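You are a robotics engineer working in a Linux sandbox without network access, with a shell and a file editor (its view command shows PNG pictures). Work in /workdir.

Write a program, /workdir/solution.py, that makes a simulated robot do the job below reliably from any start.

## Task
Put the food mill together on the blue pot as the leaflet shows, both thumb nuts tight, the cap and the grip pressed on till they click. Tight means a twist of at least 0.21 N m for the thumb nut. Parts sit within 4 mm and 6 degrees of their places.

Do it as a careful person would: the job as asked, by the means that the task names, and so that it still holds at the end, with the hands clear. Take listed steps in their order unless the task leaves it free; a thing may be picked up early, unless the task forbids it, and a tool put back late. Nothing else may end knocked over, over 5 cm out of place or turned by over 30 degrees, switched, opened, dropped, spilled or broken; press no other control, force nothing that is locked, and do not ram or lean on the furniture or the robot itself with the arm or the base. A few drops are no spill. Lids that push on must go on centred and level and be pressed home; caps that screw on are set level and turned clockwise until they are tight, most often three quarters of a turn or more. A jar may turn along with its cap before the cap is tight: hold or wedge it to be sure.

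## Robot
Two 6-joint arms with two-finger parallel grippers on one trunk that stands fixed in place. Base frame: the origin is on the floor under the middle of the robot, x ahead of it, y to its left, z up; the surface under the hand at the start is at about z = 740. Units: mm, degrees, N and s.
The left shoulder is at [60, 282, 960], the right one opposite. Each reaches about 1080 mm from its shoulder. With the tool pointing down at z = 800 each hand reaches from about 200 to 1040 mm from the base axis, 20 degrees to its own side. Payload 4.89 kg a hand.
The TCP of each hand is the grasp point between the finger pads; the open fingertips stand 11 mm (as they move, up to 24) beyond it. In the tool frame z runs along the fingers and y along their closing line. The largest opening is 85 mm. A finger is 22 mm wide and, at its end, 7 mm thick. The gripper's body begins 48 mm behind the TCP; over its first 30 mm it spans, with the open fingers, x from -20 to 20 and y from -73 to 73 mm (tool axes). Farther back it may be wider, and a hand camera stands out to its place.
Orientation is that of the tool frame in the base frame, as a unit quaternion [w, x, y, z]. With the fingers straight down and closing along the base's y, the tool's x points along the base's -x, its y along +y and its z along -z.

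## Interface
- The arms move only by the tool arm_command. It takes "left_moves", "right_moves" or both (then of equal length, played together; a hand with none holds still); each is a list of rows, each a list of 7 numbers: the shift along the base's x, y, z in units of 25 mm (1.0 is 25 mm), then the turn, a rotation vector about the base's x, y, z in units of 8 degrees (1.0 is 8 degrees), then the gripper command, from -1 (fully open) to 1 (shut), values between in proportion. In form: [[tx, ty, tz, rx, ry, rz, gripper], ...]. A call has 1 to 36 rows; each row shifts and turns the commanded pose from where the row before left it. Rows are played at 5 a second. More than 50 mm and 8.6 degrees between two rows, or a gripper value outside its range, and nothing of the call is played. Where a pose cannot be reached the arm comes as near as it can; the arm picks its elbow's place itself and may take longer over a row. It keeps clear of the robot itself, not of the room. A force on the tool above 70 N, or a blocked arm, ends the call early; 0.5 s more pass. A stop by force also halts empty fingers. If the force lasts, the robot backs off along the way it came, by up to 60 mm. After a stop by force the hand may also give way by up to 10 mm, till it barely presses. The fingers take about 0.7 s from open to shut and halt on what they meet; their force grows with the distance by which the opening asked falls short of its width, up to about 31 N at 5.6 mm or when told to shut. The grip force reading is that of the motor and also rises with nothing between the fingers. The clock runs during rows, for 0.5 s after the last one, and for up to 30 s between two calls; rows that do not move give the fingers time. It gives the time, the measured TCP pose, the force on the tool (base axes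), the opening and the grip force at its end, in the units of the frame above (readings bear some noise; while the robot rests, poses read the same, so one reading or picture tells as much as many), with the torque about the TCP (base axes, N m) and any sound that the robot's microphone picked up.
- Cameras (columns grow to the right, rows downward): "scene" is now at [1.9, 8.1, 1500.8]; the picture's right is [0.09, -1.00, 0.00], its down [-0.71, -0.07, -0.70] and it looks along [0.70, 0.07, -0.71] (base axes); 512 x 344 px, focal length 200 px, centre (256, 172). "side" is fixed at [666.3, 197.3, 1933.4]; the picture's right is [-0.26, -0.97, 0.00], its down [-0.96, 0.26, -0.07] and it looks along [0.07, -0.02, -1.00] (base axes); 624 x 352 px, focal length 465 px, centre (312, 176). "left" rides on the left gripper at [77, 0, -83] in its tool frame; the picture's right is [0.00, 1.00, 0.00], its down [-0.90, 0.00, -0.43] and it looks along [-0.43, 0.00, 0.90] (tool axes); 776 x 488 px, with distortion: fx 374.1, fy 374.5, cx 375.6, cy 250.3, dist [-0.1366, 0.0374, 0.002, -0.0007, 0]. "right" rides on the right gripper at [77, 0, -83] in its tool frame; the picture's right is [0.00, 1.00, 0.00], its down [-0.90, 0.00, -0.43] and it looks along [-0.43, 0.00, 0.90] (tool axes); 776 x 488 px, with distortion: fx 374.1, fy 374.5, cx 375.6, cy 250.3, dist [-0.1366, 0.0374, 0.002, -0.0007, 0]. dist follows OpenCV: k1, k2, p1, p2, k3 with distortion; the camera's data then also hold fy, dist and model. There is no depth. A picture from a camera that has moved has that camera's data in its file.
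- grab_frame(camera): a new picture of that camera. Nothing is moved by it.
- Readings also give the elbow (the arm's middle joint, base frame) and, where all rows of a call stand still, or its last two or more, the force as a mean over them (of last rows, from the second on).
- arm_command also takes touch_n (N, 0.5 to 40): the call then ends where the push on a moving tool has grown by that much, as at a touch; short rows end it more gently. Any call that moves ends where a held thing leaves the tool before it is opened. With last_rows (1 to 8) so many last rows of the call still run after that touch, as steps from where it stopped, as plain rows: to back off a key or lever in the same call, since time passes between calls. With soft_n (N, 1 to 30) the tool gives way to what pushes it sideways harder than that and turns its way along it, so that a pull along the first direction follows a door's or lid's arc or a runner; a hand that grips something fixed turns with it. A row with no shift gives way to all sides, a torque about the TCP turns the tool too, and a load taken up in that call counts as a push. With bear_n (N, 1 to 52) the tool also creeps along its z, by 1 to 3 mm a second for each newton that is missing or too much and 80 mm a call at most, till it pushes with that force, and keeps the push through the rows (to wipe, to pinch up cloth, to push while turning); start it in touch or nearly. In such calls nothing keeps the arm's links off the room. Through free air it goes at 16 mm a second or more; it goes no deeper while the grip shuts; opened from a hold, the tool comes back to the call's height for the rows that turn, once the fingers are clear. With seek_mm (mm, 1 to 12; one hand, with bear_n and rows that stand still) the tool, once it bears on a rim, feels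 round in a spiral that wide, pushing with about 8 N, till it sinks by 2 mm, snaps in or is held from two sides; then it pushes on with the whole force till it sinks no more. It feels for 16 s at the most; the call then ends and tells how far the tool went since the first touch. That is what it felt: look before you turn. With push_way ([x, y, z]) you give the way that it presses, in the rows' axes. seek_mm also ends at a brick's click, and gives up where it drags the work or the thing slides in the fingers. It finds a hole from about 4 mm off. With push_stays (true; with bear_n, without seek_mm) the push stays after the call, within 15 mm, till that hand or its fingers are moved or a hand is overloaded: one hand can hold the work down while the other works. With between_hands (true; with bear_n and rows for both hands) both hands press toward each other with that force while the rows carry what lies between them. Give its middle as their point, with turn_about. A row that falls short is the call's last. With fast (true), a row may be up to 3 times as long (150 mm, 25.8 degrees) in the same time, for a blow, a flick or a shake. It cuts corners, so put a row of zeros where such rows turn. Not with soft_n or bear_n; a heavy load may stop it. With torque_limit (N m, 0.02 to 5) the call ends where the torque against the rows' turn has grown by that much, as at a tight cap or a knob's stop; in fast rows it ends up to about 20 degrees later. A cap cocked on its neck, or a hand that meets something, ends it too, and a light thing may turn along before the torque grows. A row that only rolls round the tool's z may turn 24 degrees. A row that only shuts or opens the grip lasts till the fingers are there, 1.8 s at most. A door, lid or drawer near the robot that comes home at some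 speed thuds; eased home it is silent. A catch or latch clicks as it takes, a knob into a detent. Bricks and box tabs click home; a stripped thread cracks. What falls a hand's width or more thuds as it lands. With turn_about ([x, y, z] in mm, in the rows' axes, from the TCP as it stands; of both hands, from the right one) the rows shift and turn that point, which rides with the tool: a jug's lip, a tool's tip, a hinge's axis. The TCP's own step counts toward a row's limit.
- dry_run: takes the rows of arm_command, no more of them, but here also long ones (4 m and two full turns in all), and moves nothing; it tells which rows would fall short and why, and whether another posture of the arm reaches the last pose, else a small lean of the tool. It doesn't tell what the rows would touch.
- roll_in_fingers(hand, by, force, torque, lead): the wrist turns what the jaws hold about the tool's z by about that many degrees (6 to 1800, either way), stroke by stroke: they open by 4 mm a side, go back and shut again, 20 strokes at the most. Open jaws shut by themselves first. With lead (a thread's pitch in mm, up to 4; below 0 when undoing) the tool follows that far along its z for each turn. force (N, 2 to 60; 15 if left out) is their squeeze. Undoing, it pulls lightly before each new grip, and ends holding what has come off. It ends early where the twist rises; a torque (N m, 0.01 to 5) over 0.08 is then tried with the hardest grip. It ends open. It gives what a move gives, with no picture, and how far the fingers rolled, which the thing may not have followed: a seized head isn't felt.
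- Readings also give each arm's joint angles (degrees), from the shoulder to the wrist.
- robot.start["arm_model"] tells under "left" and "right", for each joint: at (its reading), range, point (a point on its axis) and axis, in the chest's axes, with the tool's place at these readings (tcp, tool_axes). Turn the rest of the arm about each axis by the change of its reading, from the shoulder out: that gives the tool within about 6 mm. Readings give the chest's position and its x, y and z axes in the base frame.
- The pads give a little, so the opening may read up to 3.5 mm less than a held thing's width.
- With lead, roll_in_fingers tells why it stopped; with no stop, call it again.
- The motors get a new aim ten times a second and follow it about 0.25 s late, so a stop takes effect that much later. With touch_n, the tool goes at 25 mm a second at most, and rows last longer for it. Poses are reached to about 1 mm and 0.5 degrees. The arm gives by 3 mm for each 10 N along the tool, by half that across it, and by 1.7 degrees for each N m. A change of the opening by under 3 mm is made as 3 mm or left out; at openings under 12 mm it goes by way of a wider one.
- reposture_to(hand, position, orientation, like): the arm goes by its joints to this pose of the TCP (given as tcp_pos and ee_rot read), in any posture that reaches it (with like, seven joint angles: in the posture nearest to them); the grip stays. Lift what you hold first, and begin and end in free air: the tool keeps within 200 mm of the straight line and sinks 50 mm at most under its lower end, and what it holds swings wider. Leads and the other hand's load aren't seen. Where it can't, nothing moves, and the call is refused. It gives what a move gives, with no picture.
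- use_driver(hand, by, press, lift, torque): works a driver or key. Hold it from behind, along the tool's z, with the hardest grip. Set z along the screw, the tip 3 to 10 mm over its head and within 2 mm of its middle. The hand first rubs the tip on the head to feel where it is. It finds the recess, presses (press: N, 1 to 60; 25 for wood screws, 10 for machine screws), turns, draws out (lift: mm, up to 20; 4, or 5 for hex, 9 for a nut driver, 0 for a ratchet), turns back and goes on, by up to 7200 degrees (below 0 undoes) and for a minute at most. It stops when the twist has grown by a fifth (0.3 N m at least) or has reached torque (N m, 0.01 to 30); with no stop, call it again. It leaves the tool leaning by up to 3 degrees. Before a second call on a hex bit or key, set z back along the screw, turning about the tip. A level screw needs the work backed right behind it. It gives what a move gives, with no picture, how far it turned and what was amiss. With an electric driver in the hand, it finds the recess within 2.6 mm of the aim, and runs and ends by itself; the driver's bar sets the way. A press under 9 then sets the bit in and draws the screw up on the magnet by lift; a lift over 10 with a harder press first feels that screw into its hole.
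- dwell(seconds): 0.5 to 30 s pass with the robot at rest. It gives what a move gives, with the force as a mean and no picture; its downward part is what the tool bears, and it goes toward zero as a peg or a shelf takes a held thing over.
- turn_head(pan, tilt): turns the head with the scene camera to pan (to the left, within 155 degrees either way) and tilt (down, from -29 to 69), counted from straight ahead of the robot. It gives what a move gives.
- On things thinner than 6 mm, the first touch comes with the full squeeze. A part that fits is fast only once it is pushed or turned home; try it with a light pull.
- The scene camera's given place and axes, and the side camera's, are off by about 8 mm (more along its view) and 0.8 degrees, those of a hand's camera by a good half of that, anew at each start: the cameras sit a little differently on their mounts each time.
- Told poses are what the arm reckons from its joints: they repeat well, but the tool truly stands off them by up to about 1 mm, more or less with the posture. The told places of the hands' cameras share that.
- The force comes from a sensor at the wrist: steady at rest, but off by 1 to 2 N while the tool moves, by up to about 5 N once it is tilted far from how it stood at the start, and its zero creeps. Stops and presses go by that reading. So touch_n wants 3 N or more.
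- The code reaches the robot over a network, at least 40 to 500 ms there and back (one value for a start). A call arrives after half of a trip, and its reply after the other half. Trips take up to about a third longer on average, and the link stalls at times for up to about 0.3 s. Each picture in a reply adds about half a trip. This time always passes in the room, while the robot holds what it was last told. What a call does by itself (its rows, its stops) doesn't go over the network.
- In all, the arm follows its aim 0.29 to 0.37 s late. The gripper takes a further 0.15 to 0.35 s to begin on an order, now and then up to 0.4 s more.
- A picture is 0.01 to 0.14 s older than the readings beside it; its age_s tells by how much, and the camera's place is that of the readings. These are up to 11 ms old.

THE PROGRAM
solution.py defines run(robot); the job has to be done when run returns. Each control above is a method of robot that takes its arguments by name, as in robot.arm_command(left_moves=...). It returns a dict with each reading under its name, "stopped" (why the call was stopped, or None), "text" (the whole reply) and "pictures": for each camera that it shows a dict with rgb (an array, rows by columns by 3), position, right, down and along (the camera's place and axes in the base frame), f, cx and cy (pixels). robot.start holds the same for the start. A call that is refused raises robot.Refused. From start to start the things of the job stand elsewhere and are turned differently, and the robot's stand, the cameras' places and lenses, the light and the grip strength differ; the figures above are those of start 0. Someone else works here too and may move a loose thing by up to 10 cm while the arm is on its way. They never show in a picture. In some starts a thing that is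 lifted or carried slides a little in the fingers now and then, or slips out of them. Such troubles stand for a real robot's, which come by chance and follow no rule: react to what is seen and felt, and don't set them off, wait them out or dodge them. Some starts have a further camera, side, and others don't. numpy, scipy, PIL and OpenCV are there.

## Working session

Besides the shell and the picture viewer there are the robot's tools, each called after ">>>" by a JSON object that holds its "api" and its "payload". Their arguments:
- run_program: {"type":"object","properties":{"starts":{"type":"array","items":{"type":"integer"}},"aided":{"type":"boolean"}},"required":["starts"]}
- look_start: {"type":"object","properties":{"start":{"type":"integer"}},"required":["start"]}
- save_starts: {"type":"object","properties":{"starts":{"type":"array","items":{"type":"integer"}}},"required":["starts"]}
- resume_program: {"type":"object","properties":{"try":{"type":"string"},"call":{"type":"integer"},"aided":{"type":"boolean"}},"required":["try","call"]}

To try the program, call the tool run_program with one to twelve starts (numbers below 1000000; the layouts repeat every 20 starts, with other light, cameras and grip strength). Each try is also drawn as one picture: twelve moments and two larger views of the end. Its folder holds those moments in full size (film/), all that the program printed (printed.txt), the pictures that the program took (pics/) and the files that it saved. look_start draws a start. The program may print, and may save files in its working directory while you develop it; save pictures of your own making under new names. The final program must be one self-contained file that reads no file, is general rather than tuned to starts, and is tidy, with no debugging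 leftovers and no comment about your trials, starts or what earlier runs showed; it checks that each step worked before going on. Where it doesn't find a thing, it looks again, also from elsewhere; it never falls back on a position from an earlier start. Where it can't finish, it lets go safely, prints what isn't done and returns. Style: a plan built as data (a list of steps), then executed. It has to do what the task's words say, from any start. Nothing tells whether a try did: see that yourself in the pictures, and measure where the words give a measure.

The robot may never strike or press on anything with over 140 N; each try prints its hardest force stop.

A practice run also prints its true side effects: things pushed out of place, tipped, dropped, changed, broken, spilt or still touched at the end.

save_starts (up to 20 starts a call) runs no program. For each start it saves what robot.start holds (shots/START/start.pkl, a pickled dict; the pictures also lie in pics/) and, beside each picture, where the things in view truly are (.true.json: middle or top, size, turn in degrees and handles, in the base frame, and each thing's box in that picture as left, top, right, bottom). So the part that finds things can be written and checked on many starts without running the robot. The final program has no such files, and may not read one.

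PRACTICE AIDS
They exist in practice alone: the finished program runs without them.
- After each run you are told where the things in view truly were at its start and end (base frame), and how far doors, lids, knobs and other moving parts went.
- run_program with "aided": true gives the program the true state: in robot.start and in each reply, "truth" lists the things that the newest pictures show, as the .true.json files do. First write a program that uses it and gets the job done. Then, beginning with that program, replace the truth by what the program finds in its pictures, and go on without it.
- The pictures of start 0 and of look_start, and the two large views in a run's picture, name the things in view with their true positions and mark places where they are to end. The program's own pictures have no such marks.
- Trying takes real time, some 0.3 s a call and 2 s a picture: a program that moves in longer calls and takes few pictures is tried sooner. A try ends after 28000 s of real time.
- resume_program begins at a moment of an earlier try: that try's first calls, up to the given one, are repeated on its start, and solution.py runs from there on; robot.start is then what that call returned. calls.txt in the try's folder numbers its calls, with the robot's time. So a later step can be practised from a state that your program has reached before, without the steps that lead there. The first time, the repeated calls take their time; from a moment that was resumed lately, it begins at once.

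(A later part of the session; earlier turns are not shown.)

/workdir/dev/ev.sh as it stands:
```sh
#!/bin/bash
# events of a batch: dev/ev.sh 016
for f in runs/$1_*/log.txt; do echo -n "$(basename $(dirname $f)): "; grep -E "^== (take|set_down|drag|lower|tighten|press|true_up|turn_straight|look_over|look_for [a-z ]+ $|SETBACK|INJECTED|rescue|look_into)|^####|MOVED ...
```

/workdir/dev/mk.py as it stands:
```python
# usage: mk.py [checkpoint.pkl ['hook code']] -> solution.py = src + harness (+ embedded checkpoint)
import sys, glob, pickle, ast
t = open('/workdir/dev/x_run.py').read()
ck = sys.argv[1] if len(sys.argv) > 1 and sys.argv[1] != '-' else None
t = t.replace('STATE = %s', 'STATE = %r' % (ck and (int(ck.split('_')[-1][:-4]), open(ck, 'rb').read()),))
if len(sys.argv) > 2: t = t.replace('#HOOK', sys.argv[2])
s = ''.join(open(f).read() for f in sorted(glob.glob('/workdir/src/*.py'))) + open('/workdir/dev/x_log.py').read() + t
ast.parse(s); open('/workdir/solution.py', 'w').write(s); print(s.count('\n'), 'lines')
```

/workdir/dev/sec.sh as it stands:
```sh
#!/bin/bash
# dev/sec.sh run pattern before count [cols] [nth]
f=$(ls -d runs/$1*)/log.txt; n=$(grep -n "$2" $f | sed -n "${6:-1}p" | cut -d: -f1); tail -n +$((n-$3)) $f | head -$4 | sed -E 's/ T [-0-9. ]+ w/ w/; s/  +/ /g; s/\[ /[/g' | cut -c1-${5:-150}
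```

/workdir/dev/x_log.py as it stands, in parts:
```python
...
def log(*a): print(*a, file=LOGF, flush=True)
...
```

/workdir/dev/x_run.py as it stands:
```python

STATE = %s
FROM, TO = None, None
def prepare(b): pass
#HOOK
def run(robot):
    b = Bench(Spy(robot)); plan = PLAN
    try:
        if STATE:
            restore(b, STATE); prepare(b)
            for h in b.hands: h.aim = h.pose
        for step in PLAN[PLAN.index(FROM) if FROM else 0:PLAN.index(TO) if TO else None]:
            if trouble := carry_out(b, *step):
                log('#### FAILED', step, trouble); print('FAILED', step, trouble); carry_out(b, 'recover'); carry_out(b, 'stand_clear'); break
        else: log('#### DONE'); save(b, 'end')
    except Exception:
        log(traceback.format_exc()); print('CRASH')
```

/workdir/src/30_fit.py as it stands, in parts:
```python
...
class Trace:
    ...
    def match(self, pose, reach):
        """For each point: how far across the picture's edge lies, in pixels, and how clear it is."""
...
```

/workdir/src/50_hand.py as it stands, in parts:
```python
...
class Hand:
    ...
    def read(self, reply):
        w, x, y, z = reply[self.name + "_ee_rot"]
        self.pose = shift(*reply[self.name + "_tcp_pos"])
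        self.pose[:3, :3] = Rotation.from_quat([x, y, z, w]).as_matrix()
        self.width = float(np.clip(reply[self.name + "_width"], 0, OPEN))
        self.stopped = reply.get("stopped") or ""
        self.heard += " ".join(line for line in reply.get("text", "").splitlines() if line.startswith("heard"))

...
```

```bash
cd /workdir; dev/ev.sh 020 900
```

```text
020_start4000: n2 v bow <table> [bowl SLIP] ? bow L dis L swe v swe L spr L col L bar L n1 <table> [n1 SLIP] ? n115 v n1 L T n2 L seek T U drag drag S cra L gri45 v gri L P cap <table> [cap SLIP] ? drag [cap is hemmed in] (M pot) (M disc) (M sweeper) (M spring) (M collar) (M nut) (M nut) (M grip) cap45 v cap L P O #### DONE 

020_start4001: bow L dis v dis L swe v swe L spr <table> [spring SLIP] ? spr L col L bar L n1 L T n2 <table> [n2 SLIP] ? n225 v n2 L T U drag S cra [crank GONE] ? cra L gri45 v <table> [grip SLIP] ? gri49 v gri L P cap L P O #### DONE 

020_start4002: col v [collar SLIP] ? bow L dis15 [fingers missed the disc] ? dis L swe v swe L spr <table> [spring SLIP] ? spr L col L bar L n1 <table> [n1 SLIP] ? n1 L T n2 L T U drag S cra L gri45 v gri L P cap <table> [cap SLIP] ? cap L seek P O #### DONE 

020_start4003: n2 v cra v bow L dis v dis L swe v swe L spr <table> [spring SLIP] ? spr15 v spr65 v spr L col <table> [collar SLIP] ? col L bar L n1 <table> [n1 SLIP] ? n125 v n1 L seek T n2 L T U drag S cra L gri45 v gri L P cap L P O #### DONE 

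020_start4004: dis15 v spr v n1 v drag drag bow L dis L swe v swe L spr L seek col L bar <table> [bar SLIP] ? bar L n1 L T n2 <table> [n2 SLIP] ? RESC n245 v ? n245 v n2 L T U drag S cra <table> [crank SLIP] ? cra L gri45 v [grip SLIP] ? RESC gri65 v ? gri v gri49 v gri L P cap L P O #### DONE 

020_start4005: bow L dis L swe v <table> [sweeper SLIP] ? swe35 v swe L spr L seek col L bar L n1 L T n2 <table> [n2 SLIP] ? RESC n245 v ? n255 [n2 GONE] ? n255 v n2 L T U drag S cra L gri45 v gri L P cap <table> [cap SLIP] ? cap31 v cap65 v cap [cap SLIP] ? [cap is nowhere to be seen] ? [cap is nowhere to be seen] ? [cap is nowhere to be seen] ? [cap is nowhere to be seen] ? [cap is nowhere to be seen] ? [cap is nowhere to be seen] ? [cap is nowhere to be seen] ? [cap is nowhere to be seen] #### FAILED ('place', 'cap') the cap is nowhere to be seen 

020_start4006: n2 v drag bow L dis v dis L swe v swe L spr <table> [spring SLIP] ? RESC spr35 v ? spr45 v [spring SLIP] ? spr L col <table> [collar SLIP] ? col L bar v bar L seek n1 L T n2 L T U drag drag drag S cra <table> [crank SLIP] ? cra L gri49 v gri L P cap L P O #### DONE 

020_start4007: spr v n2 v bow <table> [bowl SLIP] ? bow L dis L swe35 v swe L spr L col L bar L seek n1 <table> [n1 SLIP] ? n1 L T n2 L T U drag S cra L gri45 v <table> [grip SLIP] ? gri45 v gri L P cap L P O #### DONE 

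020_start4008: dis45 v col v n1 v <table> [n1 SLIP] gri45 v drag bow L ? dis L swe45 v <table> [right arm falls short] v ? swe45 v swe L spr <table> [spring SLIP] ? RESC spr35 v ? spr65 v spr L col L bar L n145 v n1 L T n2 L seek T U drag S cra L gri L P cap v cap L P O #### DONE 

020_start4009: col v n2 v cap v bow L dis L swe v <table> [right arm falls short] v ? swe v swe L spr <table> [spring SLIP] ? RESC spr2 v ? spr v spr65 v spr L col L bar L seek n1 <table> [n1 SLIP] ? n115 v n1 L seek T n2 L seek T U drag S cra L gri45 v gri L P cap L P O #### DONE 

020_start4010: spr v bow L dis <table> [disc SLIP] ? dis L [disc has shifted in the fingers] v ? dis L swe v <table> [sweeper SLIP] ? swe v swe L spr L seek col L bar L seek n1 L T n2 L T U drag S cra L gri45 v gri L P cap <table> [cap SLIP] ? cap35 v cap45 v cap L P O #### DONE 

020_start4011: spr v col v bow <table> [bowl SLIP] ? bow L dis15 v dis <table> [disc SLIP] ? dis L swe35 v swe L spr L col L bar <table> [bar SLIP] ? (M grip) bar L n1 L T n2 L seek T U drag S cra L gri69 [grip GONE] ? gri49 v gri L P cap L P O #### DONE 
```

```bash
cd /workdir; dev/sec.sh 020_start4005 "cap slipped" 8 20 170 2; echo; dev/sec.sh 020_start4008 "falls short" 7 16 220; echo; dev/sec.sh 020_start4010 "has shifted" 9 20 200
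```

```text
391 t1388 l 33 [158 -587 -263] -> [627.6 32.6 837.4] F [-0.7 0.9 1.3] w 42.4 
392 look left cap[628.0, 33.0, 749.0] y-97.0 t0
 fit cap (627.1 33.2 740.0 y148.3 l0.0) moved [-0.7 -0.1 0. 0. 0. -1.7] sup 0.87
 tint cap 0.63 0.27 -0.78 factor 0.99
393 t1390 l 1 [0 1 -15] -> [627. 34.7 822.6] F [-0.9 0.4 0.7] w 42.4 
394 t1393 l 12 [0 -2 -56] touch_n=6 -> [626.6 33. 766. ] F [-0.8 0.7 0.6] w 42.4 
395 t1395 l 3 [0 0 0] -> [626.7 33.1 766. ] F [-0.9 1. 0.9] w 21.6 
396 t1397 l 24 [222 222 192] -> [682.5 88.8 788.2] F [-0.9 0.5 0.6] w 0.0 heard: thud|row 7: the held thing left the tool
== SETBACK in place : the cap slipped out of the fingers
== recover 
397 t1399 l 5 [0 0 70] -> [682.4 89. 858.2] F [-0.8 0.7 0.5] w 0.0 heard: thud
== place cap 
== look_for cap 
398 t1403 l 14 [0 0 142] -> [682.2 88.3 999.7] F [-0.6 0.4 0.5] w 85.2 
399 look left cap[-1.0, 811.0, 11.0] y22.0 t146
400 t1406 l 9 [0 1 1] -> [682.6 89.4 1000.4] F [-0.7 0.4 0.8] w 85.2 
401 look left cap[-1.0, 811.0, 11.0] y22.0 t146
402 t1408 l 8 [0 0 0] -> [682.5 89.4 1000.3] F [-0.4 0.7 0.5] w 85.2 
403 look left cap[-1.0, 811.0, 11.0] y22.0 t146
 sightings 0.05(571.9 322.8 750.9 y-179.1 l90.0) 0.04(560.6 312.5 740.0 y-0.0 l0.0) 0.04(886.2 169.5 758.7 y-179.8 l146.0)

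129 t345 r 12 [31 -25 -39] touch_n=6 -> [970.9 -229.2 824.2] F [0.6 -2.3 -2.5] w 30.8 
130 t347 r 3 [0 0 0] -> [970.7 -229.3 824.2] F [0.4 -2.1 -2.3] w 9.6 
== set_down 
131 t350 r 5 [-22 54 22] -> [948.7 -175.5 845.7] F [1.2 -2.3 -4.3] w 9.6 
== INJECTED drop of sweeper table (956.4 -180.2 762.0 y72.7 l0.0)
132 t352 r 4 [0 0 0] -> [948.7 -175.6 845.7] F [1.1 -2.2 -2.5] w 35.2 
133 t354 r 4 [0 0 0] -> [948.8 -175.6 845.5] F [0.8 -1.7 -3.1] w 9.6 
== SETBACK in set_down : the right arm falls short
== recover 
== set_down 
134 t357 r 6 [22 -53 35] -> [970.6 -228.2 880.5] F [1.4 -2.3 -2.8] w 4.8 
135 t358 r 10 [0 0 -48] touch_n=5 -> [970.8 -227.8 878.7] F [1.6 -2.1 -1.4] w 4.8 row 4: TOUCH
136 t361 r 3 [0 0 0] -> [970.7 -228.9 877.3] F [1.1 -2.1 -2.3] w 22.8 
137 t362 r 5 [-38 32 49] -> [932.6 -196.1 926.8] F [1.2 -2.8 -2.6] w 22.8 
== place sweeper 
== look_for sweeper 

72 t185 l 3 [0 0 0] -> [813.3 76.3 771.4] F [-0.6 0.5 1.4] w 11.9 
73 t193 l 36 [17 151 154] -> [829.2 227.8 925. ] F [-0.4 0. -0.8] w 11.6 
74 t195 l 3 [2 22 -12] -> [832.3 249.2 912.9] F [-0.1 0.1 -1.5] w 11.6 
== lower disc 
== line_up disc 
75 look left disc[832.0, 249.0, 893.0] y178.0 t29
 fit disc (831.9 248.3 883.0 y-88.9 l0.4) moved [0.3 -0.2 1. -0. 0. -0. ] sup 0.19
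 fit disc (829.0 249.4 886.0 y-89.0 l3.1) moved [-2.6 0.9 3.9 1. 3.1 -0.1] sup 0.22
 fit disc (823.7 250.5 883.5 y-89.9 l20.0) moved [-7.9 2. 1.5 4.8 19.5 -0.3] sup 0.25
== SETBACK in line_up : the disc has shifted in the fingers
== recover 
== set_down 
76 t204 l 36 [-18 -172 -51] -> [814.6 77.8 862.9] F [0. 0. 0.7] w 11.6 
77 t206 l 3 [0 0 -36] -> [814.7 76.6 828.6] F [-0.1 -1. 4.4] w 11.6 
78 t207 l 10 [0 0 -48] touch_n=5 -> [815.5 77.2 824.7] F [-0.5 0.6 -1.4] w 11.6 row 3: TOUCH
79 t209 l 3 [0 0 0] -> [814.1 77.4 825.4] F [-0.3 0. -0.1] w 30.7 
80 t210 l 5 [0 0 70] -> [814.2 77.6 895.7] F [-0.1 0.6 -0.1] w 30.7 
== place disc 
== look_for disc 
81 t217 l 27 [-1 -1 104] -> [815.1 75.3 999.1] F [-0.6 0.6 0.2] w 85.1 
```

```bash
cd /workdir; cat > dev/slips.py <<'E'
import re,glob,sys,numpy as np
for f in sorted(glob.glob('/workdir/runs/0*_*/log.txt')):
    if int(f.split('/')[-2][:3])<int(sys.argv[1]): continue
    L=open(f).read().split('\n')
    for i,l in enumerate(L):
        if 'slipped out' not in l or any('INJECTED' in x for x in L[i-4:i]): continue
        k=max(j for j in range(i) if re.match(r'\d+ t\d',L[j])); m=re.match(r'\d+ t\d+ +(\w) (\d+) (\[.*?\]).*-> \[(.*?)\].* w (\S+) ?(.*)',L[k]); P=np.array(m[4].split(),float)
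        name=l.split('the ')[1].split(' slipped')[0].split()[-1]
        tilt=[x for x in L[:i] if x.startswith('== take')][-1].split()[-1]
        c=next((x for x in L[i:i+60] if ' look ' in x and name+'[' in x),''); C=[(np.array(eval(a)),t) for a,t in re.findall(name+r'(\[.*?\]) y\S+ t(\d+)',c)]
        c,t=min(C,key=lambda c:np.linalg.norm(c[0][:2]-P[:2])) if C else (P*0,'?')
        print(f.split('/')[-2][-9:],name,'tilt',tilt,'tcp z %.0f'%P[2],'landed',np.round(c-P)[:2],'t'+t,m[6].replace(': the held thing left the tool','')[:50])
E
python3 dev/slips.py 12
```

```text
13_start0 crank tilt 0 tcp z 890 landed [-26.  21.] t0 
start1001 sweeper tilt 0 tcp z 1005 landed [-774.   65.] t? heard: thud|row 5
start1004 crank tilt 0 tcp z 960 landed [-69.  63.] t0 row 6
start1005 bowl tilt 0 tcp z 886 landed [58. 74.] t0 row 5
start1008 grip tilt 45 tcp z 846 landed [-78. 104.] t83 row 1
start1008 grip tilt 0 tcp z 837 landed [-6. -3.] t84 row 7
start1008 grip tilt 45 tcp z 849 landed [4. 4.] t83 row 15
start1012 nut tilt 0 tcp z 793 landed [-4. -6.] t90 row 5
start1021 sweeper tilt 0 tcp z 949 landed [-11.  -8.] t0 row 8
start1021 crank tilt 0 tcp z 831 landed [-37. -47.] t0 row 8
start1022 grip tilt 45 tcp z 811 landed [-6.  5.] t0 row 14
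start1025 bowl tilt 0 tcp z 852 landed [ 59. 136.] t0 row 9
start2004 bowl tilt 0 tcp z 841 landed [-75.  53.] t0 row 9
start2009 collar tilt 0 tcp z 788 landed [11. 12.] t0 row 17
start2009 bowl tilt 0 tcp z 876 landed [ 93. -88.] t0 row 7
start2010 bowl tilt 0 tcp z 877 landed [  34. -123.] t0 row 6
start3009 sweeper tilt 0 tcp z 886 landed [ 22. -52.] t16 row 10
start3013 disc tilt 0 tcp z 819 landed [ 0. -0.] t0 row 5
start3015 sweeper tilt 0 tcp z 846 landed [ 50. -14.] t0 row 8
start3015 bar tilt 0 tcp z 806 landed [-20. -35.] t0 row 5
start3017 bar tilt 0 tcp z 804 landed [ -9. -25.] t0 row 6
start3018 spring tilt 0 tcp z 803 landed [  1. -34.] t0 row 7
start3018 spring tilt 0 tcp z 803 landed [ -0. -65.] t0 row 10
start3018 crank tilt 0 tcp z 798 landed [ 16. -47.] t0 row 6
start4002 collar tilt 0 tcp z 789 landed [-0.  4.] t0 row 6
start4004 grip tilt 45 tcp z 813 landed [-13. -16.] t166 row 23
start4005 cap tilt 0 tcp z 788 landed [-684.  722.] t146 heard: thud|row 7
start4006 spring tilt 45 tcp z 810 landed [239.  39.] t180 row 15
```

```bash
cd /workdir; grep -h roll_in runs/019*/log.txt runs/020*/log.txt | sed -E 's/.* w [0-9.]+ ?//' | sed -E 's/[0-9]+(\.[0-9]+)?/N/g' | sort | uniq -c | sort -rn | cut -c1-420; grep -h roll_in runs/020_start4001/log.txt | cut -c1-520; grep -hoE "heard: [a-z ,]+" runs/019*/log.txt runs/020*/log.txt | sort | uniq -c; for f in runs/019*/log.txt runs/020*/log.txt; do grep -E "heard: (snap|pop)" $f | sed -E 's/.*(bear_n=[0-9]+|touch_n=[0-9]+).*heard: (.*)/\1:\2/' | tr '\n' ' '; echo -n "| "; done
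```

```text
     92 fingers rolled: N|strokes: N
     46 fingers rolled: N|strokes: N|stopped: the twist at the wrist rose to the torque asked for
176 t533 roll_in_fingers l 1 [0 0 0] by=1800 torque=0.32 lead=1.0 -> [803.7 307.6 908.1] F [ 0.6  0.9 -1. ] T -0.11 0.10 0.00 w 44.7 fingers rolled: 1050.0|strokes: 7
177 t598 roll_in_fingers l 1 [0 0 0] by=1800 torque=0.32 lead=1.0 -> [804.9 307.9 905.4] F [ 0.4  0.2 -0.6] T -0.01 0.05 0.00 w 44.7 fingers rolled: 900.0|strokes: 6
178 t635 roll_in_fingers l 1 [0 0 0] by=1800 torque=0.32 lead=1.0 -> [805.  307.2 904.2] F [ 0.4  0.7 -1. ] T -0.07 0.07 0.00 w 44.7 fingers rolled: 245.0|strokes: 4|stopped: the twist at the wrist rose to the torque asked for
234 t824 roll_in_fingers l 1 [0 0 0] by=1800 torque=0.32 lead=1.0 -> [804.   88.7 908.1] F [ 0.   0.7 -0.9] T -0.09 0.01 0.01 w 42.0 fingers rolled: 1050.0|strokes: 7
235 t889 roll_in_fingers l 1 [0 0 0] by=1800 torque=0.32 lead=1.0 -> [802.2  87.3 905.2] F [ 0.4  0.3 -0.3] T -0.02 0.08 0.02 w 41.7 fingers rolled: 900.0|strokes: 6
236 t926 roll_in_fingers l 1 [0 0 0] by=1800 torque=0.32 lead=1.0 -> [802.6  87.8 904.1] F [-0.2  0.3 -0.6] T -0.03 -0.02 -0.01 w 42.0 fingers rolled: 245.0|strokes: 4|stopped: the twist at the wrist rose to the torque asked for
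     45 heard: snap
     13 heard: thud
bear_n=8:snap bear_n=22:snap | | bear_n=15:snap bear_n=22:snap | bear_n=15:snap bear_n=22:snap | bear_n=15:snap bear_n=22:snap | bear_n=22:snap bear_n=22:snap | bear_n=15:snap bear_n=22:snap | bear_n=22:snap bear_n=30:snap | bear_n=8:snap bear_n=15:snap | bear_n=15:snap bear_n=15:snap | bear_n=15:snap bear_n=15:snap | bear_n=15:snap bear_n=22:snap | bear_n=15:snap bear_n=22:snap | bear_n=15:snap bear_n=30:snap | bear_n=15:snap bear_n=30:snap | bear_n=22:snap bear_n=22:snap | bear_n=15:snap bear_n=22:snap | bear_n=15:snap | bear_n=22:snap bear_n=15:snap | bear_n=22:snap bear_n=22:snap | bear_n=15:snap bear_n=15:snap | bear_n=15:snap bear_n=22:snap | bear_n=22:snap bear_n=30:snap | bear_n=15:snap bear_n=22:snap | 
```

```bash
cd /workdir
python3 dev/mk.py - "$(cat dev/x_chaos.py; echo; echo 'CHAOS = (0, 1)'; echo 'TRIES = 6')"; cp -r src /tmp/src_v5
```

```text
2151 lines
```

>>> {"api": "run_program", "payload": {"starts": [5012,5013,5014,5015,5016,5017,5018,5019,5000,5001,5002,5003], "aided": true}}

```text
start 5012: the program ran to its end; ended at 1188 s after 370 calls; force stops 0; side effects: none; picture: runs/021_start5012/film.png
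truly, at the start (base frame, mm): blue enamel pot middle [875.0, 236.0, 783.0], turned -100.0 degrees; food mill bowl middle [841.0, 593.0, 790.0], turned -52.0 degrees; sieve disc middle [909.0, -5.0, 751.0], turned 170.0 degrees; spiral sweeper middle [861.0, -221.0, 798.0], turned 11.0 degrees; coil spring middle [646.0, 175.0, 754.0], turned 127.0 degrees; white collar middle [688.0, 348.0, 746.0], turned -38.0 degrees; cross bar middle [751.0, -89.0, 748.0], turned -87.0 degrees; red crank middle [663.0, -44.0, 758.0], turned 154.0 degrees; thumb nut middle [698.0, 277.0, 748.0], turned 156.0 degrees; thumb nut middle [723.0, 181.0, 748.0], turned 21.0 degrees; wooden grip middle [618.0, 64.0, 754.0], turned 167.0 degrees; red cap middle [725.0, 73.0, 749.0], turned 21.0 degrees
truly, at the end (base frame, mm): blue enamel pot middle [875.0, 236.0, 783.0], turned -100.0 degrees; food mill bowl middle [829.0, 241.0, 840.0], turned -99.0 degrees; sieve disc middle [873.0, 234.0, 804.0], turned 131.0 degrees; spiral sweeper middle [874.0, 234.0, 854.0], turned -98.0 degrees; coil spring middle [872.0, 235.0, 843.0], turned 165.0 degrees; white collar middle [873.0, 235.0, 863.0], turned -16.0 degrees; cross bar middle [874.0, 234.0, 877.0], turned 82.0 degrees; red crank middle [870.0, 199.0, 902.0], turned -97.0 degrees; thumb nut middle [857.0, 125.0, 888.0], turned -170.0 degrees; thumb nut middle [890.0, 343.0, 888.0], turned -62.0 degrees; wooden grip middle [865.0, 164.0, 917.0], turned 56.0 degrees; red cap middle [874.0, 235.0, 911.0], turned 99.0 degrees

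start 5013: the program ran to its end; ended at 1211 s after 336 calls; force stops 0; side effects: none; picture: runs/021_start5013/film.png
truly, at the start (base frame, mm): blue enamel pot middle [796.0, 301.0, 783.0], turned -96.0 degrees; food mill bowl middle [836.0, 639.0, 790.0], turned 167.0 degrees; sieve disc middle [863.0, 51.0, 752.0], turned -104.0 degrees; spiral sweeper middle [886.0, -120.0, 798.0], turned -12.0 degrees; coil spring middle [576.0, 381.0, 754.0], turned 133.0 degrees; white collar middle [659.0, 205.0, 746.0], turned 22.0 degrees; cross bar middle [694.0, 0.0, 748.0], turned -78.0 degrees; red crank middle [580.0, 44.0, 758.0], turned 0.0 degrees; thumb nut middle [641.0, 498.0, 748.0], turned 21.0 degrees; thumb nut middle [619.0, -92.0, 748.0], turned 8.0 degrees; wooden grip middle [590.0, 215.0, 754.0], turned -74.0 degrees; red cap middle [665.0, 411.0, 749.0], turned 10.0 degrees
truly, at the end (base frame, mm): blue enamel pot middle [796.0, 300.0, 783.0], turned -95.0 degrees; food mill bowl middle [751.0, 304.0, 840.0], turned -96.0 degrees; sieve disc middle [796.0, 300.0, 804.0], turned -79.0 degrees; spiral sweeper middle [797.0, 299.0, 854.0], turned -95.0 degrees; coil spring middle [797.0, 298.0, 843.0], turned 128.0 degrees; white collar middle [797.0, 299.0, 863.0], turned 48.0 degrees; cross bar middle [797.0, 300.0, 877.0], turned 85.0 degrees; red crank middle [793.0, 264.0, 902.0], turned -96.0 degrees; thumb nut middle [807.0, 409.0, 888.0], turned -5.0 degrees; thumb nut middle [786.0, 190.0, 888.0], turned 6.0 degrees; wooden grip middle [790.0, 229.0, 916.0], turned 176.0 degrees; red cap middle [797.0, 299.0, 911.0], turned 6.0 degrees

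start 5014: the program ran to its end; ended at 1009 s after 316 calls; force stops 0; side effects: none; picture: runs/021_start5014/film.png
truly, at the start (base frame, mm): blue enamel pot middle [794.0, 219.0, 783.0], turned -90.0 degrees; food mill bowl middle [786.0, 552.0, 790.0], turned 116.0 degrees; sieve disc middle [825.0, -3.0, 752.0], turned -78.0 degrees; spiral sweeper middle [812.0, -178.0, 798.0], turned 34.0 degrees; coil spring middle [573.0, 403.0, 754.0], turned -127.0 degrees; white collar middle [661.0, 317.0, 746.0], turned 79.0 degrees; cross bar middle [660.0, -124.0, 748.0], turned -77.0 degrees; red crank middle [574.0, -226.0, 758.0], turned 76.0 degrees; thumb nut middle [660.0, 119.0, 748.0], turned 130.0 degrees; thumb nut middle [598.0, 110.0, 748.0], turned -142.0 degrees; wooden grip middle [574.0, -113.0, 754.0], turned -159.0 degrees; red cap middle [966.0, 217.0, 749.0], turned -110.0 degrees
truly, at the end (base frame, mm): blue enamel pot middle [794.0, 219.0, 783.0], turned -90.0 degrees; food mill bowl middle [669.0, 319.0, 800.0], turned -50.0 degrees; sieve disc middle [825.0, -3.0, 752.0], turned -78.0 degrees; spiral sweeper middle [812.0, -178.0, 798.0], turned 34.0 degrees; coil spring middle [573.0, 403.0, 754.0], turned -127.0 degrees; white collar middle [654.0, 312.0, 746.0], turned 87.0 degrees; cross bar middle [660.0, -124.0, 748.0], turned -77.0 degrees; red crank middle [574.0, -226.0, 758.0], turned 76.0 degrees; thumb nut middle [660.0, 119.0, 748.0], turned 130.0 degrees; thumb nut middle [598.0, 110.0, 748.0], turned -142.0 degrees; wooden grip middle [574.0, -113.0, 754.0], turned -159.0 degrees; red cap middle [966.0, 217.0, 749.0], turned -110.0 degrees
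FAILED ('place', 'bowl') the bowl is nowhere to be seen

start 5015: the program ran to its end; ended at 706 s after 241 calls; force stops 0; side effects: none; picture: runs/021_start5015/film.png
truly, at the start (base frame, mm): blue enamel pot middle [807.0, 100.0, 783.0], turned -87.0 degrees; food mill bowl middle [802.0, 443.0, 790.0], turned -177.0 degrees; sieve disc middle [800.0, -162.0, 752.0], turned -100.0 degrees; spiral sweeper middle [851.0, -365.0, 798.0], turned -10.0 degrees; coil spring middle [697.0, -95.0, 754.0], turned -124.0 degrees; white collar middle [599.0, -207.0, 746.0], turned 87.0 degrees; cross bar middle [696.0, -376.0, 748.0], turned 105.0 degrees; red crank middle [610.0, -81.0, 758.0], turned -90.0 degrees; thumb nut middle [618.0, 49.0, 748.0], turned -163.0 degrees; thumb nut middle [672.0, -22.0, 748.0], turned 105.0 degrees; wooden grip middle [664.0, -163.0, 754.0], turned -158.0 degrees; red cap middle [533.0, 118.0, 749.0], turned -144.0 degrees
truly, at the end (base frame, mm): blue enamel pot middle [807.0, 100.0, 783.0], turned -87.0 degrees; food mill bowl middle [761.0, 98.0, 840.0], turned -86.0 degrees; sieve disc middle [806.0, 102.0, 804.0], turned -147.0 degrees; spiral sweeper middle [806.0, 102.0, 854.0], turned -86.0 degrees; coil spring middle [806.0, 102.0, 843.0], turned -119.0 degrees; white collar middle [805.0, 102.0, 863.0], turned 122.0 degrees; cross bar middle [806.0, 102.0, 877.0], turned 94.0 degrees; red crank middle [610.0, -81.0, 758.0], turned -90.0 degrees; thumb nut middle [618.0, 26.0, 748.0], turned -164.0 degrees; thumb nut middle [760.0, 136.0, 822.0], turned 97.0 degrees; wooden grip middle [664.0, -163.0, 754.0], turned -158.0 degrees; red cap middle [533.0, 118.0, 749.0], turned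 -144.0 degrees
FAILED ('place', 'first nut') the first nut is hemmed in

start 5016: the program ran to its end; ended at 728 s after 239 calls; force stops 0; side effects: none; picture: runs/021_start5016/film.png
truly, at the start (base frame, mm): blue enamel pot middle [807.0, 175.0, 783.0], turned -83.0 degrees; food mill bowl middle [752.0, 552.0, 790.0], turned 160.0 degrees; sieve disc middle [870.0, -89.0, 752.0], turned -120.0 degrees; spiral sweeper middle [886.0, -263.0, 798.0], turned -88.0 degrees; coil spring middle [640.0, 215.0, 754.0], turned -60.0 degrees; white collar middle [561.0, 241.0, 746.0], turned -125.0 degrees; cross bar middle [715.0, -140.0, 748.0], turned -99.0 degrees; red crank middle [605.0, -266.0, 758.0], turned 115.0 degrees; thumb nut middle [618.0, 287.0, 748.0], turned 146.0 degrees; thumb nut middle [588.0, -22.0, 748.0], turned -179.0 degrees; wooden grip middle [686.0, -338.0, 754.0], turned -114.0 degrees; red cap middle [640.0, -34.0, 749.0], turned 123.0 degrees
truly, at the end (base frame, mm): blue enamel pot middle [807.0, 175.0, 783.0], turned -83.0 degrees; food mill bowl middle [762.0, 167.0, 840.0], turned -83.0 degrees; sieve disc middle [807.0, 172.0, 804.0], turned -113.0 degrees; spiral sweeper middle [807.0, 171.0, 854.0], turned -83.0 degrees; coil spring middle [806.0, 172.0, 843.0], turned 14.0 degrees; white collar middle [807.0, 171.0, 863.0], turned -119.0 degrees; cross bar middle [807.0, 172.0, 877.0], turned -83.0 degrees; red crank middle [605.0, -266.0, 758.0], turned 115.0 degrees; thumb nut middle [618.0, 287.0, 748.0], turned 146.0 degrees; thumb nut middle [747.0, 199.0, 824.0], turned -104.0 degrees; wooden grip middle [686.0, -338.0, 754.0], turned -114.0 degrees; red cap middle [640.0, -34.0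, 749.0], turned 123.0 degrees
FAILED ('place', 'first nut') the first nut is hemmed in

start 5017: the program ran to its end; ended at 1297 s after 362 calls; force stops 0; side effects: none; picture: runs/021_start5017/film.png
truly, at the start (base frame, mm): blue enamel pot middle [900.0, 149.0, 783.0], turned 86.0 degrees; food mill bowl middle [929.0, 485.0, 790.0], turned -91.0 degrees; sieve disc middle [910.0, -77.0, 752.0], turned -92.0 degrees; spiral sweeper middle [932.0, -228.0, 798.0], turned 0.0 degrees; coil spring middle [733.0, 399.0, 754.0], turned 123.0 degrees; white collar middle [759.0, -35.0, 746.0], turned 102.0 degrees; cross bar middle [774.0, -211.0, 748.0], turned 99.0 degrees; red crank middle [658.0, -42.0, 758.0], turned 102.0 degrees; thumb nut middle [725.0, 158.0, 748.0], turned 12.0 degrees; thumb nut middle [671.0, 139.0, 748.0], turned 13.0 degrees; wooden grip middle [744.0, 57.0, 755.0], turned 50.0 degrees; red cap middle [721.0, 210.0, 749.0], turned -86.0 degrees
truly, at the end (base frame, mm): blue enamel pot middle [881.0, 173.0, 783.0], turned 68.0 degrees; food mill bowl middle [837.0, 188.0, 840.0], turned -110.0 degrees; sieve disc middle [880.0, 173.0, 804.0], turned 11.0 degrees; spiral sweeper middle [880.0, 173.0, 854.0], turned -113.0 degrees; white collar middle [880.0, 172.0, 863.0], turned 105.0 degrees; cross bar middle [880.0, 172.0, 877.0], turned -110.0 degrees; red crank middle [866.0, 140.0, 902.0], turned -114.0 degrees; thumb nut middle [842.0, 69.0, 888.0], turned 33.0 degrees; thumb nut middle [918.0, 276.0, 888.0], turned 5.0 degrees; wooden grip middle [852.0, 108.0, 917.0], turned -113.0 degrees; red cap middle [880.0, 173.0, 911.0], turned -110.0 degrees

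start 5018: the program ran to its end; ended at 617 s after 216 calls; force stops 0; side effects: none; picture: runs/021_start5018/film.png
truly, at the start (base frame, mm): blue enamel pot middle [904.0, 142.0, 783.0], turned -84.0 degrees; food mill bowl middle [1015.0, 456.0, 790.0], turned 0.0 degrees; sieve disc middle [936.0, -100.0, 752.0], turned -111.0 degrees; spiral sweeper middle [934.0, -309.0, 798.0], turned 110.0 degrees; coil spring middle [735.0, 163.0, 754.0], turned 145.0 degrees; white collar middle [688.0, -107.0, 746.0], turned 166.0 degrees; cross bar middle [807.0, -206.0, 748.0], turned -89.0 degrees; red crank middle [728.0, -184.0, 758.0], turned 145.0 degrees; thumb nut middle [693.0, -13.0, 748.0], turned -157.0 degrees; thumb nut middle [775.0, 325.0, 748.0], turned 15.0 degrees; wooden grip middle [675.0, -281.0, 754.0], turned 144.0 degrees; red cap middle [758.0, -66.0, 749.0], turned 6.0 degrees
truly, at the end (base frame, mm): blue enamel pot middle [861.0, 152.0, 783.0], turned -103.0 degrees; food mill bowl middle [818.0, 163.0, 840.0], turned -102.0 degrees; sieve disc middle [862.0, 154.0, 804.0], turned -99.0 degrees; spiral sweeper middle [862.0, 154.0, 854.0], turned -101.0 degrees; coil spring middle [798.0, 135.0, 827.0], turned 65.0 degrees; white collar middle [688.0, -107.0, 746.0], turned 166.0 degrees; cross bar middle [807.0, -206.0, 748.0], turned -89.0 degrees; red crank middle [728.0, -184.0, 758.0], turned 145.0 degrees; thumb nut middle [693.0, -13.0, 748.0], turned -157.0 degrees; thumb nut middle [775.0, 325.0, 748.0], turned 15.0 degrees; wooden grip middle [675.0, -281.0, 754.0], turned 144.0 degrees; red cap middle [758.0, -66.0, 749.0], turned 6.0 degrees
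FAILED ('place', 'spring') the spring is hemmed in

start 5019: the program ran to its end; ended at 1651 s after 552 calls; force stops 0; side effects: none; picture: runs/021_start5019/film.png
truly, at the start (base frame, mm): blue enamel pot middle [796.0, 217.0, 783.0], turned -89.0 degrees; food mill bowl middle [865.0, 605.0, 790.0], turned 130.0 degrees; sieve disc middle [854.0, -14.0, 752.0], turned -84.0 degrees; spiral sweeper middle [876.0, -177.0, 798.0], turned 172.0 degrees; coil spring middle [696.0, 379.0, 754.0], turned -170.0 degrees; white collar middle [590.0, 125.0, 746.0], turned -44.0 degrees; cross bar middle [719.0, -90.0, 748.0], turned -96.0 degrees; red crank middle [633.0, 15.0, 758.0], turned 100.0 degrees; thumb nut middle [665.0, 189.0, 748.0], turned 156.0 degrees; thumb nut middle [624.0, -97.0, 748.0], turned 10.0 degrees; wooden grip middle [577.0, 254.0, 754.0], turned -170.0 degrees; red cap middle [569.0, -175.0, 749.0], turned -121.0 degrees
truly, at the end (base frame, mm): blue enamel pot middle [796.0, 217.0, 783.0], turned -89.0 degrees; food mill bowl middle [751.0, 215.0, 840.0], turned -89.0 degrees; sieve disc middle [796.0, 216.0, 804.0], turned -84.0 degrees; spiral sweeper middle [796.0, 215.0, 854.0], turned -89.0 degrees; white collar middle [796.0, 215.0, 863.0], turned -13.0 degrees; cross bar middle [796.0, 216.0, 877.0], turned -89.0 degrees; red crank middle [633.0, 15.0, 758.0], turned 100.0 degrees; thumb nut middle [666.0, 138.0, 748.0], turned 156.0 degrees; thumb nut middle [791.0, 274.0, 822.0], turned 152.0 degrees; wooden grip middle [619.0, 300.0, 763.0], turned -153.0 degrees; red cap middle [569.0, -175.0, 749.0], turned -121.0 degrees
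FAILED ('place', 'first nut') the first nut is nowhere to be seen

start 5000: the program ran to its end; ended at 1279 s after 399 calls; force stops 0; side effects: none; picture: runs/021_start5000/film.png
truly, at the start (base frame, mm): blue enamel pot middle [799.0, 226.0, 783.0], turned -90.0 degrees; food mill bowl middle [873.0, 611.0, 790.0], turned 29.0 degrees; sieve disc middle [830.0, -1.0, 751.0], turned -82.0 degrees; spiral sweeper middle [827.0, -183.0, 798.0], turned -63.0 degrees; coil spring middle [574.0, 88.0, 754.0], turned 18.0 degrees; white collar middle [653.0, 494.0, 746.0], turned -92.0 degrees; cross bar middle [692.0, -80.0, 748.0], turned -82.0 degrees; red crank middle [592.0, -15.0, 758.0], turned 146.0 degrees; thumb nut middle [611.0, 275.0, 748.0], turned 115.0 degrees; thumb nut middle [628.0, 337.0, 748.0], turned -24.0 degrees; wooden grip middle [576.0, -175.0, 755.0], turned 13.0 degrees; red cap middle [558.0, -102.0, 749.0], turned -36.0 degrees
truly, at the end (base frame, mm): blue enamel pot middle [800.0, 225.0, 783.0], turned -90.0 degrees; food mill bowl middle [754.0, 226.0, 840.0], turned -90.0 degrees; sieve disc middle [800.0, 225.0, 804.0], turned -51.0 degrees; spiral sweeper middle [800.0, 224.0, 854.0], turned -90.0 degrees; coil spring middle [799.0, 224.0, 843.0], turned 48.0 degrees; white collar middle [799.0, 225.0, 863.0], turned -116.0 degrees; cross bar middle [800.0, 225.0, 877.0], turned -90.0 degrees; red crank middle [799.0, 189.0, 902.0], turned -91.0 degrees; thumb nut middle [799.0, 115.0, 888.0], turned 66.0 degrees; thumb nut middle [799.0, 335.0, 888.0], turned -45.0 degrees; wooden grip middle [799.0, 154.0, 916.0], turned -39.0 degrees; red cap middle [800.0, 224.0, 911.0], turned -8.0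 degrees

start 5001: the program ran to its end; ended at 1810 s after 516 calls; force stops 0; side effects: none; picture: runs/021_start5001/film.png
truly, at the start (base frame, mm): blue enamel pot middle [808.0, 198.0, 783.0], turned -88.0 degrees; food mill bowl middle [856.0, 571.0, 790.0], turned -172.0 degrees; sieve disc middle [882.0, -73.0, 751.0], turned -142.0 degrees; spiral sweeper middle [865.0, -239.0, 798.0], turned -102.0 degrees; coil spring middle [650.0, 100.0, 754.0], turned -107.0 degrees; white collar middle [596.0, 252.0, 746.0], turned 76.0 degrees; cross bar middle [646.0, -203.0, 748.0], turned -177.0 degrees; red crank middle [602.0, 13.0, 758.0], turned -123.0 degrees; thumb nut middle [690.0, 370.0, 748.0], turned -89.0 degrees; thumb nut middle [664.0, 305.0, 748.0], turned -157.0 degrees; wooden grip middle [547.0, -80.0, 755.0], turned -154.0 degrees; red cap middle [678.0, -4.0, 749.0], turned -143.0 degrees
truly, at the end (base frame, mm): blue enamel pot middle [808.0, 198.0, 783.0], turned -88.0 degrees; food mill bowl middle [762.0, 197.0, 840.0], turned -89.0 degrees; sieve disc middle [808.0, 197.0, 804.0], turned -108.0 degrees; spiral sweeper middle [808.0, 196.0, 854.0], turned -93.0 degrees; coil spring middle [807.0, 196.0, 843.0], turned -70.0 degrees; white collar middle [808.0, 196.0, 863.0], turned 71.0 degrees; cross bar middle [775.0, 141.0, 868.0], turned 94.0 degrees; red crank middle [602.0, 13.0, 758.0], turned -123.0 degrees; thumb nut middle [690.0, 370.0, 748.0], turned -89.0 degrees; thumb nut middle [664.0, 305.0, 748.0], turned -157.0 degrees; wooden grip middle [549.0, -85.0, 754.0], turned -86.0 degrees; red cap middle [678.0, -4.0, 749.0], turned -143.0 degrees
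FAILED ('place', 'bar') the bar is nowhere to be seen

start 5002: the program ran to its end; ended at 1115 s after 327 calls; force stops 0; side effects: none; picture: runs/021_start5002/film.png
truly, at the start (base frame, mm): blue enamel pot middle [796.0, 226.0, 783.0], turned -93.0 degrees; food mill bowl middle [849.0, 577.0, 790.0], turned -172.0 degrees; sieve disc middle [901.0, 3.0, 752.0], turned -77.0 degrees; spiral sweeper middle [845.0, -186.0, 798.0], turned 152.0 degrees; coil spring middle [594.0, 436.0, 754.0], turned 138.0 degrees; white collar middle [624.0, 236.0, 746.0], turned -173.0 degrees; cross bar middle [704.0, -50.0, 748.0], turned 83.0 degrees; red crank middle [582.0, -23.0, 758.0], turned -98.0 degrees; thumb nut middle [649.0, 362.0, 748.0], turned 88.0 degrees; thumb nut middle [629.0, 76.0, 748.0], turned -18.0 degrees; wooden grip middle [664.0, -244.0, 754.0], turned -50.0 degrees; red cap middle [636.0, -36.0, 749.0], turned -39.0 degrees
truly, at the end (base frame, mm): blue enamel pot middle [797.0, 225.0, 783.0], turned -92.0 degrees; food mill bowl middle [752.0, 227.0, 840.0], turned -92.0 degrees; sieve disc middle [797.0, 225.0, 804.0], turned 38.0 degrees; spiral sweeper middle [796.0, 224.0, 854.0], turned -93.0 degrees; coil spring middle [797.0, 225.0, 843.0], turned 109.0 degrees; white collar middle [796.0, 225.0, 863.0], turned 127.0 degrees; cross bar middle [797.0, 225.0, 877.0], turned 88.0 degrees; red crank middle [795.0, 189.0, 902.0], turned -93.0 degrees; thumb nut middle [801.0, 335.0, 888.0], turned 59.0 degrees; thumb nut middle [793.0, 115.0, 888.0], turned -32.0 degrees; wooden grip middle [793.0, 154.0, 916.0], turned -166.0 degrees; red cap middle [797.0, 224.0, 911.0], turned -13.0 degrees

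start 5003: the program ran to its end; ended at 1163 s after 322 calls; force stops 0; side effects: none; picture: runs/021_start5003/film.png
truly, at the start (base frame, mm): blue enamel pot middle [822.0, 210.0, 783.0], turned -93.0 degrees; food mill bowl middle [758.0, 574.0, 790.0], turned 178.0 degrees; sieve disc middle [861.0, -57.0, 752.0], turned -94.0 degrees; spiral sweeper middle [835.0, -268.0, 798.0], turned -139.0 degrees; coil spring middle [609.0, 338.0, 754.0], turned 91.0 degrees; white collar middle [578.0, 147.0, 746.0], turned 108.0 degrees; cross bar middle [705.0, -100.0, 748.0], turned -90.0 degrees; red crank middle [644.0, 165.0, 758.0], turned 109.0 degrees; thumb nut middle [687.0, 320.0, 748.0], turned 27.0 degrees; thumb nut middle [629.0, 267.0, 748.0], turned -38.0 degrees; wooden grip middle [614.0, -132.0, 754.0], turned 164.0 degrees; red cap middle [654.0, -13.0, 749.0], turned 131.0 degrees
truly, at the end (base frame, mm): blue enamel pot middle [822.0, 211.0, 783.0], turned -93.0 degrees; food mill bowl middle [777.0, 213.0, 840.0], turned -93.0 degrees; sieve disc middle [822.0, 212.0, 804.0], turned 113.0 degrees; spiral sweeper middle [822.0, 212.0, 854.0], turned -92.0 degrees; coil spring middle [822.0, 212.0, 843.0], turned 89.0 degrees; white collar middle [821.0, 213.0, 863.0], turned 107.0 degrees; cross bar middle [823.0, 212.0, 877.0], turned -93.0 degrees; red crank middle [821.0, 176.0, 901.0], turned -92.0 degrees; thumb nut middle [817.0, 101.0, 888.0], turned -22.0 degrees; thumb nut middle [827.0, 321.0, 888.0], turned -33.0 degrees; wooden grip middle [820.0, 140.0, 913.0], turned -179.0 degrees; red cap middle [782.0, 162.0, 824.0], turned 157.0 degrees
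FAILED ('place', 'cap') the cap is hemmed in
```

```bash
cd /workdir
dev/ev.sh 021 900 | sed -E 's/(\[[a-z0-9 ]+\] \?? ?)\1+/\1.../'; python3 dev/slips.py 21
```

```text
021_start5000: n2 v bow L dis L swe v swe L spr L col [collar SLIP] ? col L bar L n1 L seek T n2 L T U drag S drag cra L gri45 v gri <mill> [grip SLIP] ? gri69 [grip GONE] ? gri59 v gri [grip GONE] ? gri45 v gri L P cap L P O #### DONE 

021_start5001: bow L dis v dis L swe v swe L spr L col L bar <mill> [bar SLIP] ? [bar is nowhere to be seen] ? ...[bar is nowhere to be seen] #### FAILED ('place', 'bar') the bar is nowhere to be seen 

021_start5002: col v bow L dis15 v dis L swe v swe L spr L col L bar L n1 L T n2 L T U drag S drag cra <mill> [crank SLIP] ? cra L gri45 v gri L P cap L P O #### DONE 

021_start5003: n1 v cra v bow L dis v dis L swe v swe L spr L col L bar L n1 L T n2 L T U drag S cra L gri45 v gri L P cap <mill> [cap SLIP] ? [cap is hemmed in] ...#### FAILED ('place', 'cap') the cap is hemmed in 

021_start5012: dis15 v n2 v bow L dis [fingers missed the disc] ? dis15 v dis L swe v swe L spr L seek col L bar L n1 L T n2 L T U drag S cra L gri49 v gri L P cap <mill> [cap SLIP] ? RESC cap38 v ? cap L seek P O #### DONE 

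021_start5013: bow <mill> [bowl SLIP] ? RESC bow v ? bow L dis L swe v swe L spr L col L bar L n1 L T n2 L T U drag S drag cra L gri59 v gri L P cap L P O #### DONE 

021_start5014: bow <mill> [bowl SLIP] ? (M collar) [bowl is nowhere to be seen] ? ...[bowl is nowhere to be seen] #### FAILED ('place', 'bowl') the bowl is nowhere to be seen 

021_start5015: n2 v bow L dis v dis L swe v [sweeper SLIP] ? swe v swe L spr L col L bar v bar L n1 <mill> [n1 SLIP] ? [n1 is hemmed in] ...#### FAILED ('place', 'n1') the n1 is hemmed in 

021_start5016: bow L dis v dis L swe v swe L spr L col L bar L n1 <mill> [n1 SLIP] ? RESC n143 [n1 GONE] ? [n1 is hemmed in] ...#### FAILED ('place', 'n1') the n1 is hemmed in 

021_start5017: dis25 v <mill> [disc SLIP] ? RESC dis v ? gri59 v cap v drag bow L dis L swe v swe L spr L col L bar v bar L n1 L seek T n2 L T U drag (M nut) S cra L gri L P cap L seek P O #### DONE 

021_start5018: dis35 v spr v drag bow L dis L swe45 v swe [sweeper GONE] ? swe L spr <mill> [spring SLIP] ? [spring is hemmed in] ...#### FAILED ('place', 'spring') the spring is hemmed in 

021_start5019: n2 v gri45 v bow L dis L swe v swe L spr L col L bar L n1 <mill> [n1 SLIP] ? [n1 is nowhere to be seen] ? ...[n1 is nowhere to be seen] #### FAILED ('place', 'n1') the n1 is nowhere to be seen 

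start5000 collar tilt 0 tcp z 812 landed [-21.  44.] t0 row 8
start5015 sweeper tilt 0 tcp z 844 landed [ 59. -16.] t0 row 6
```

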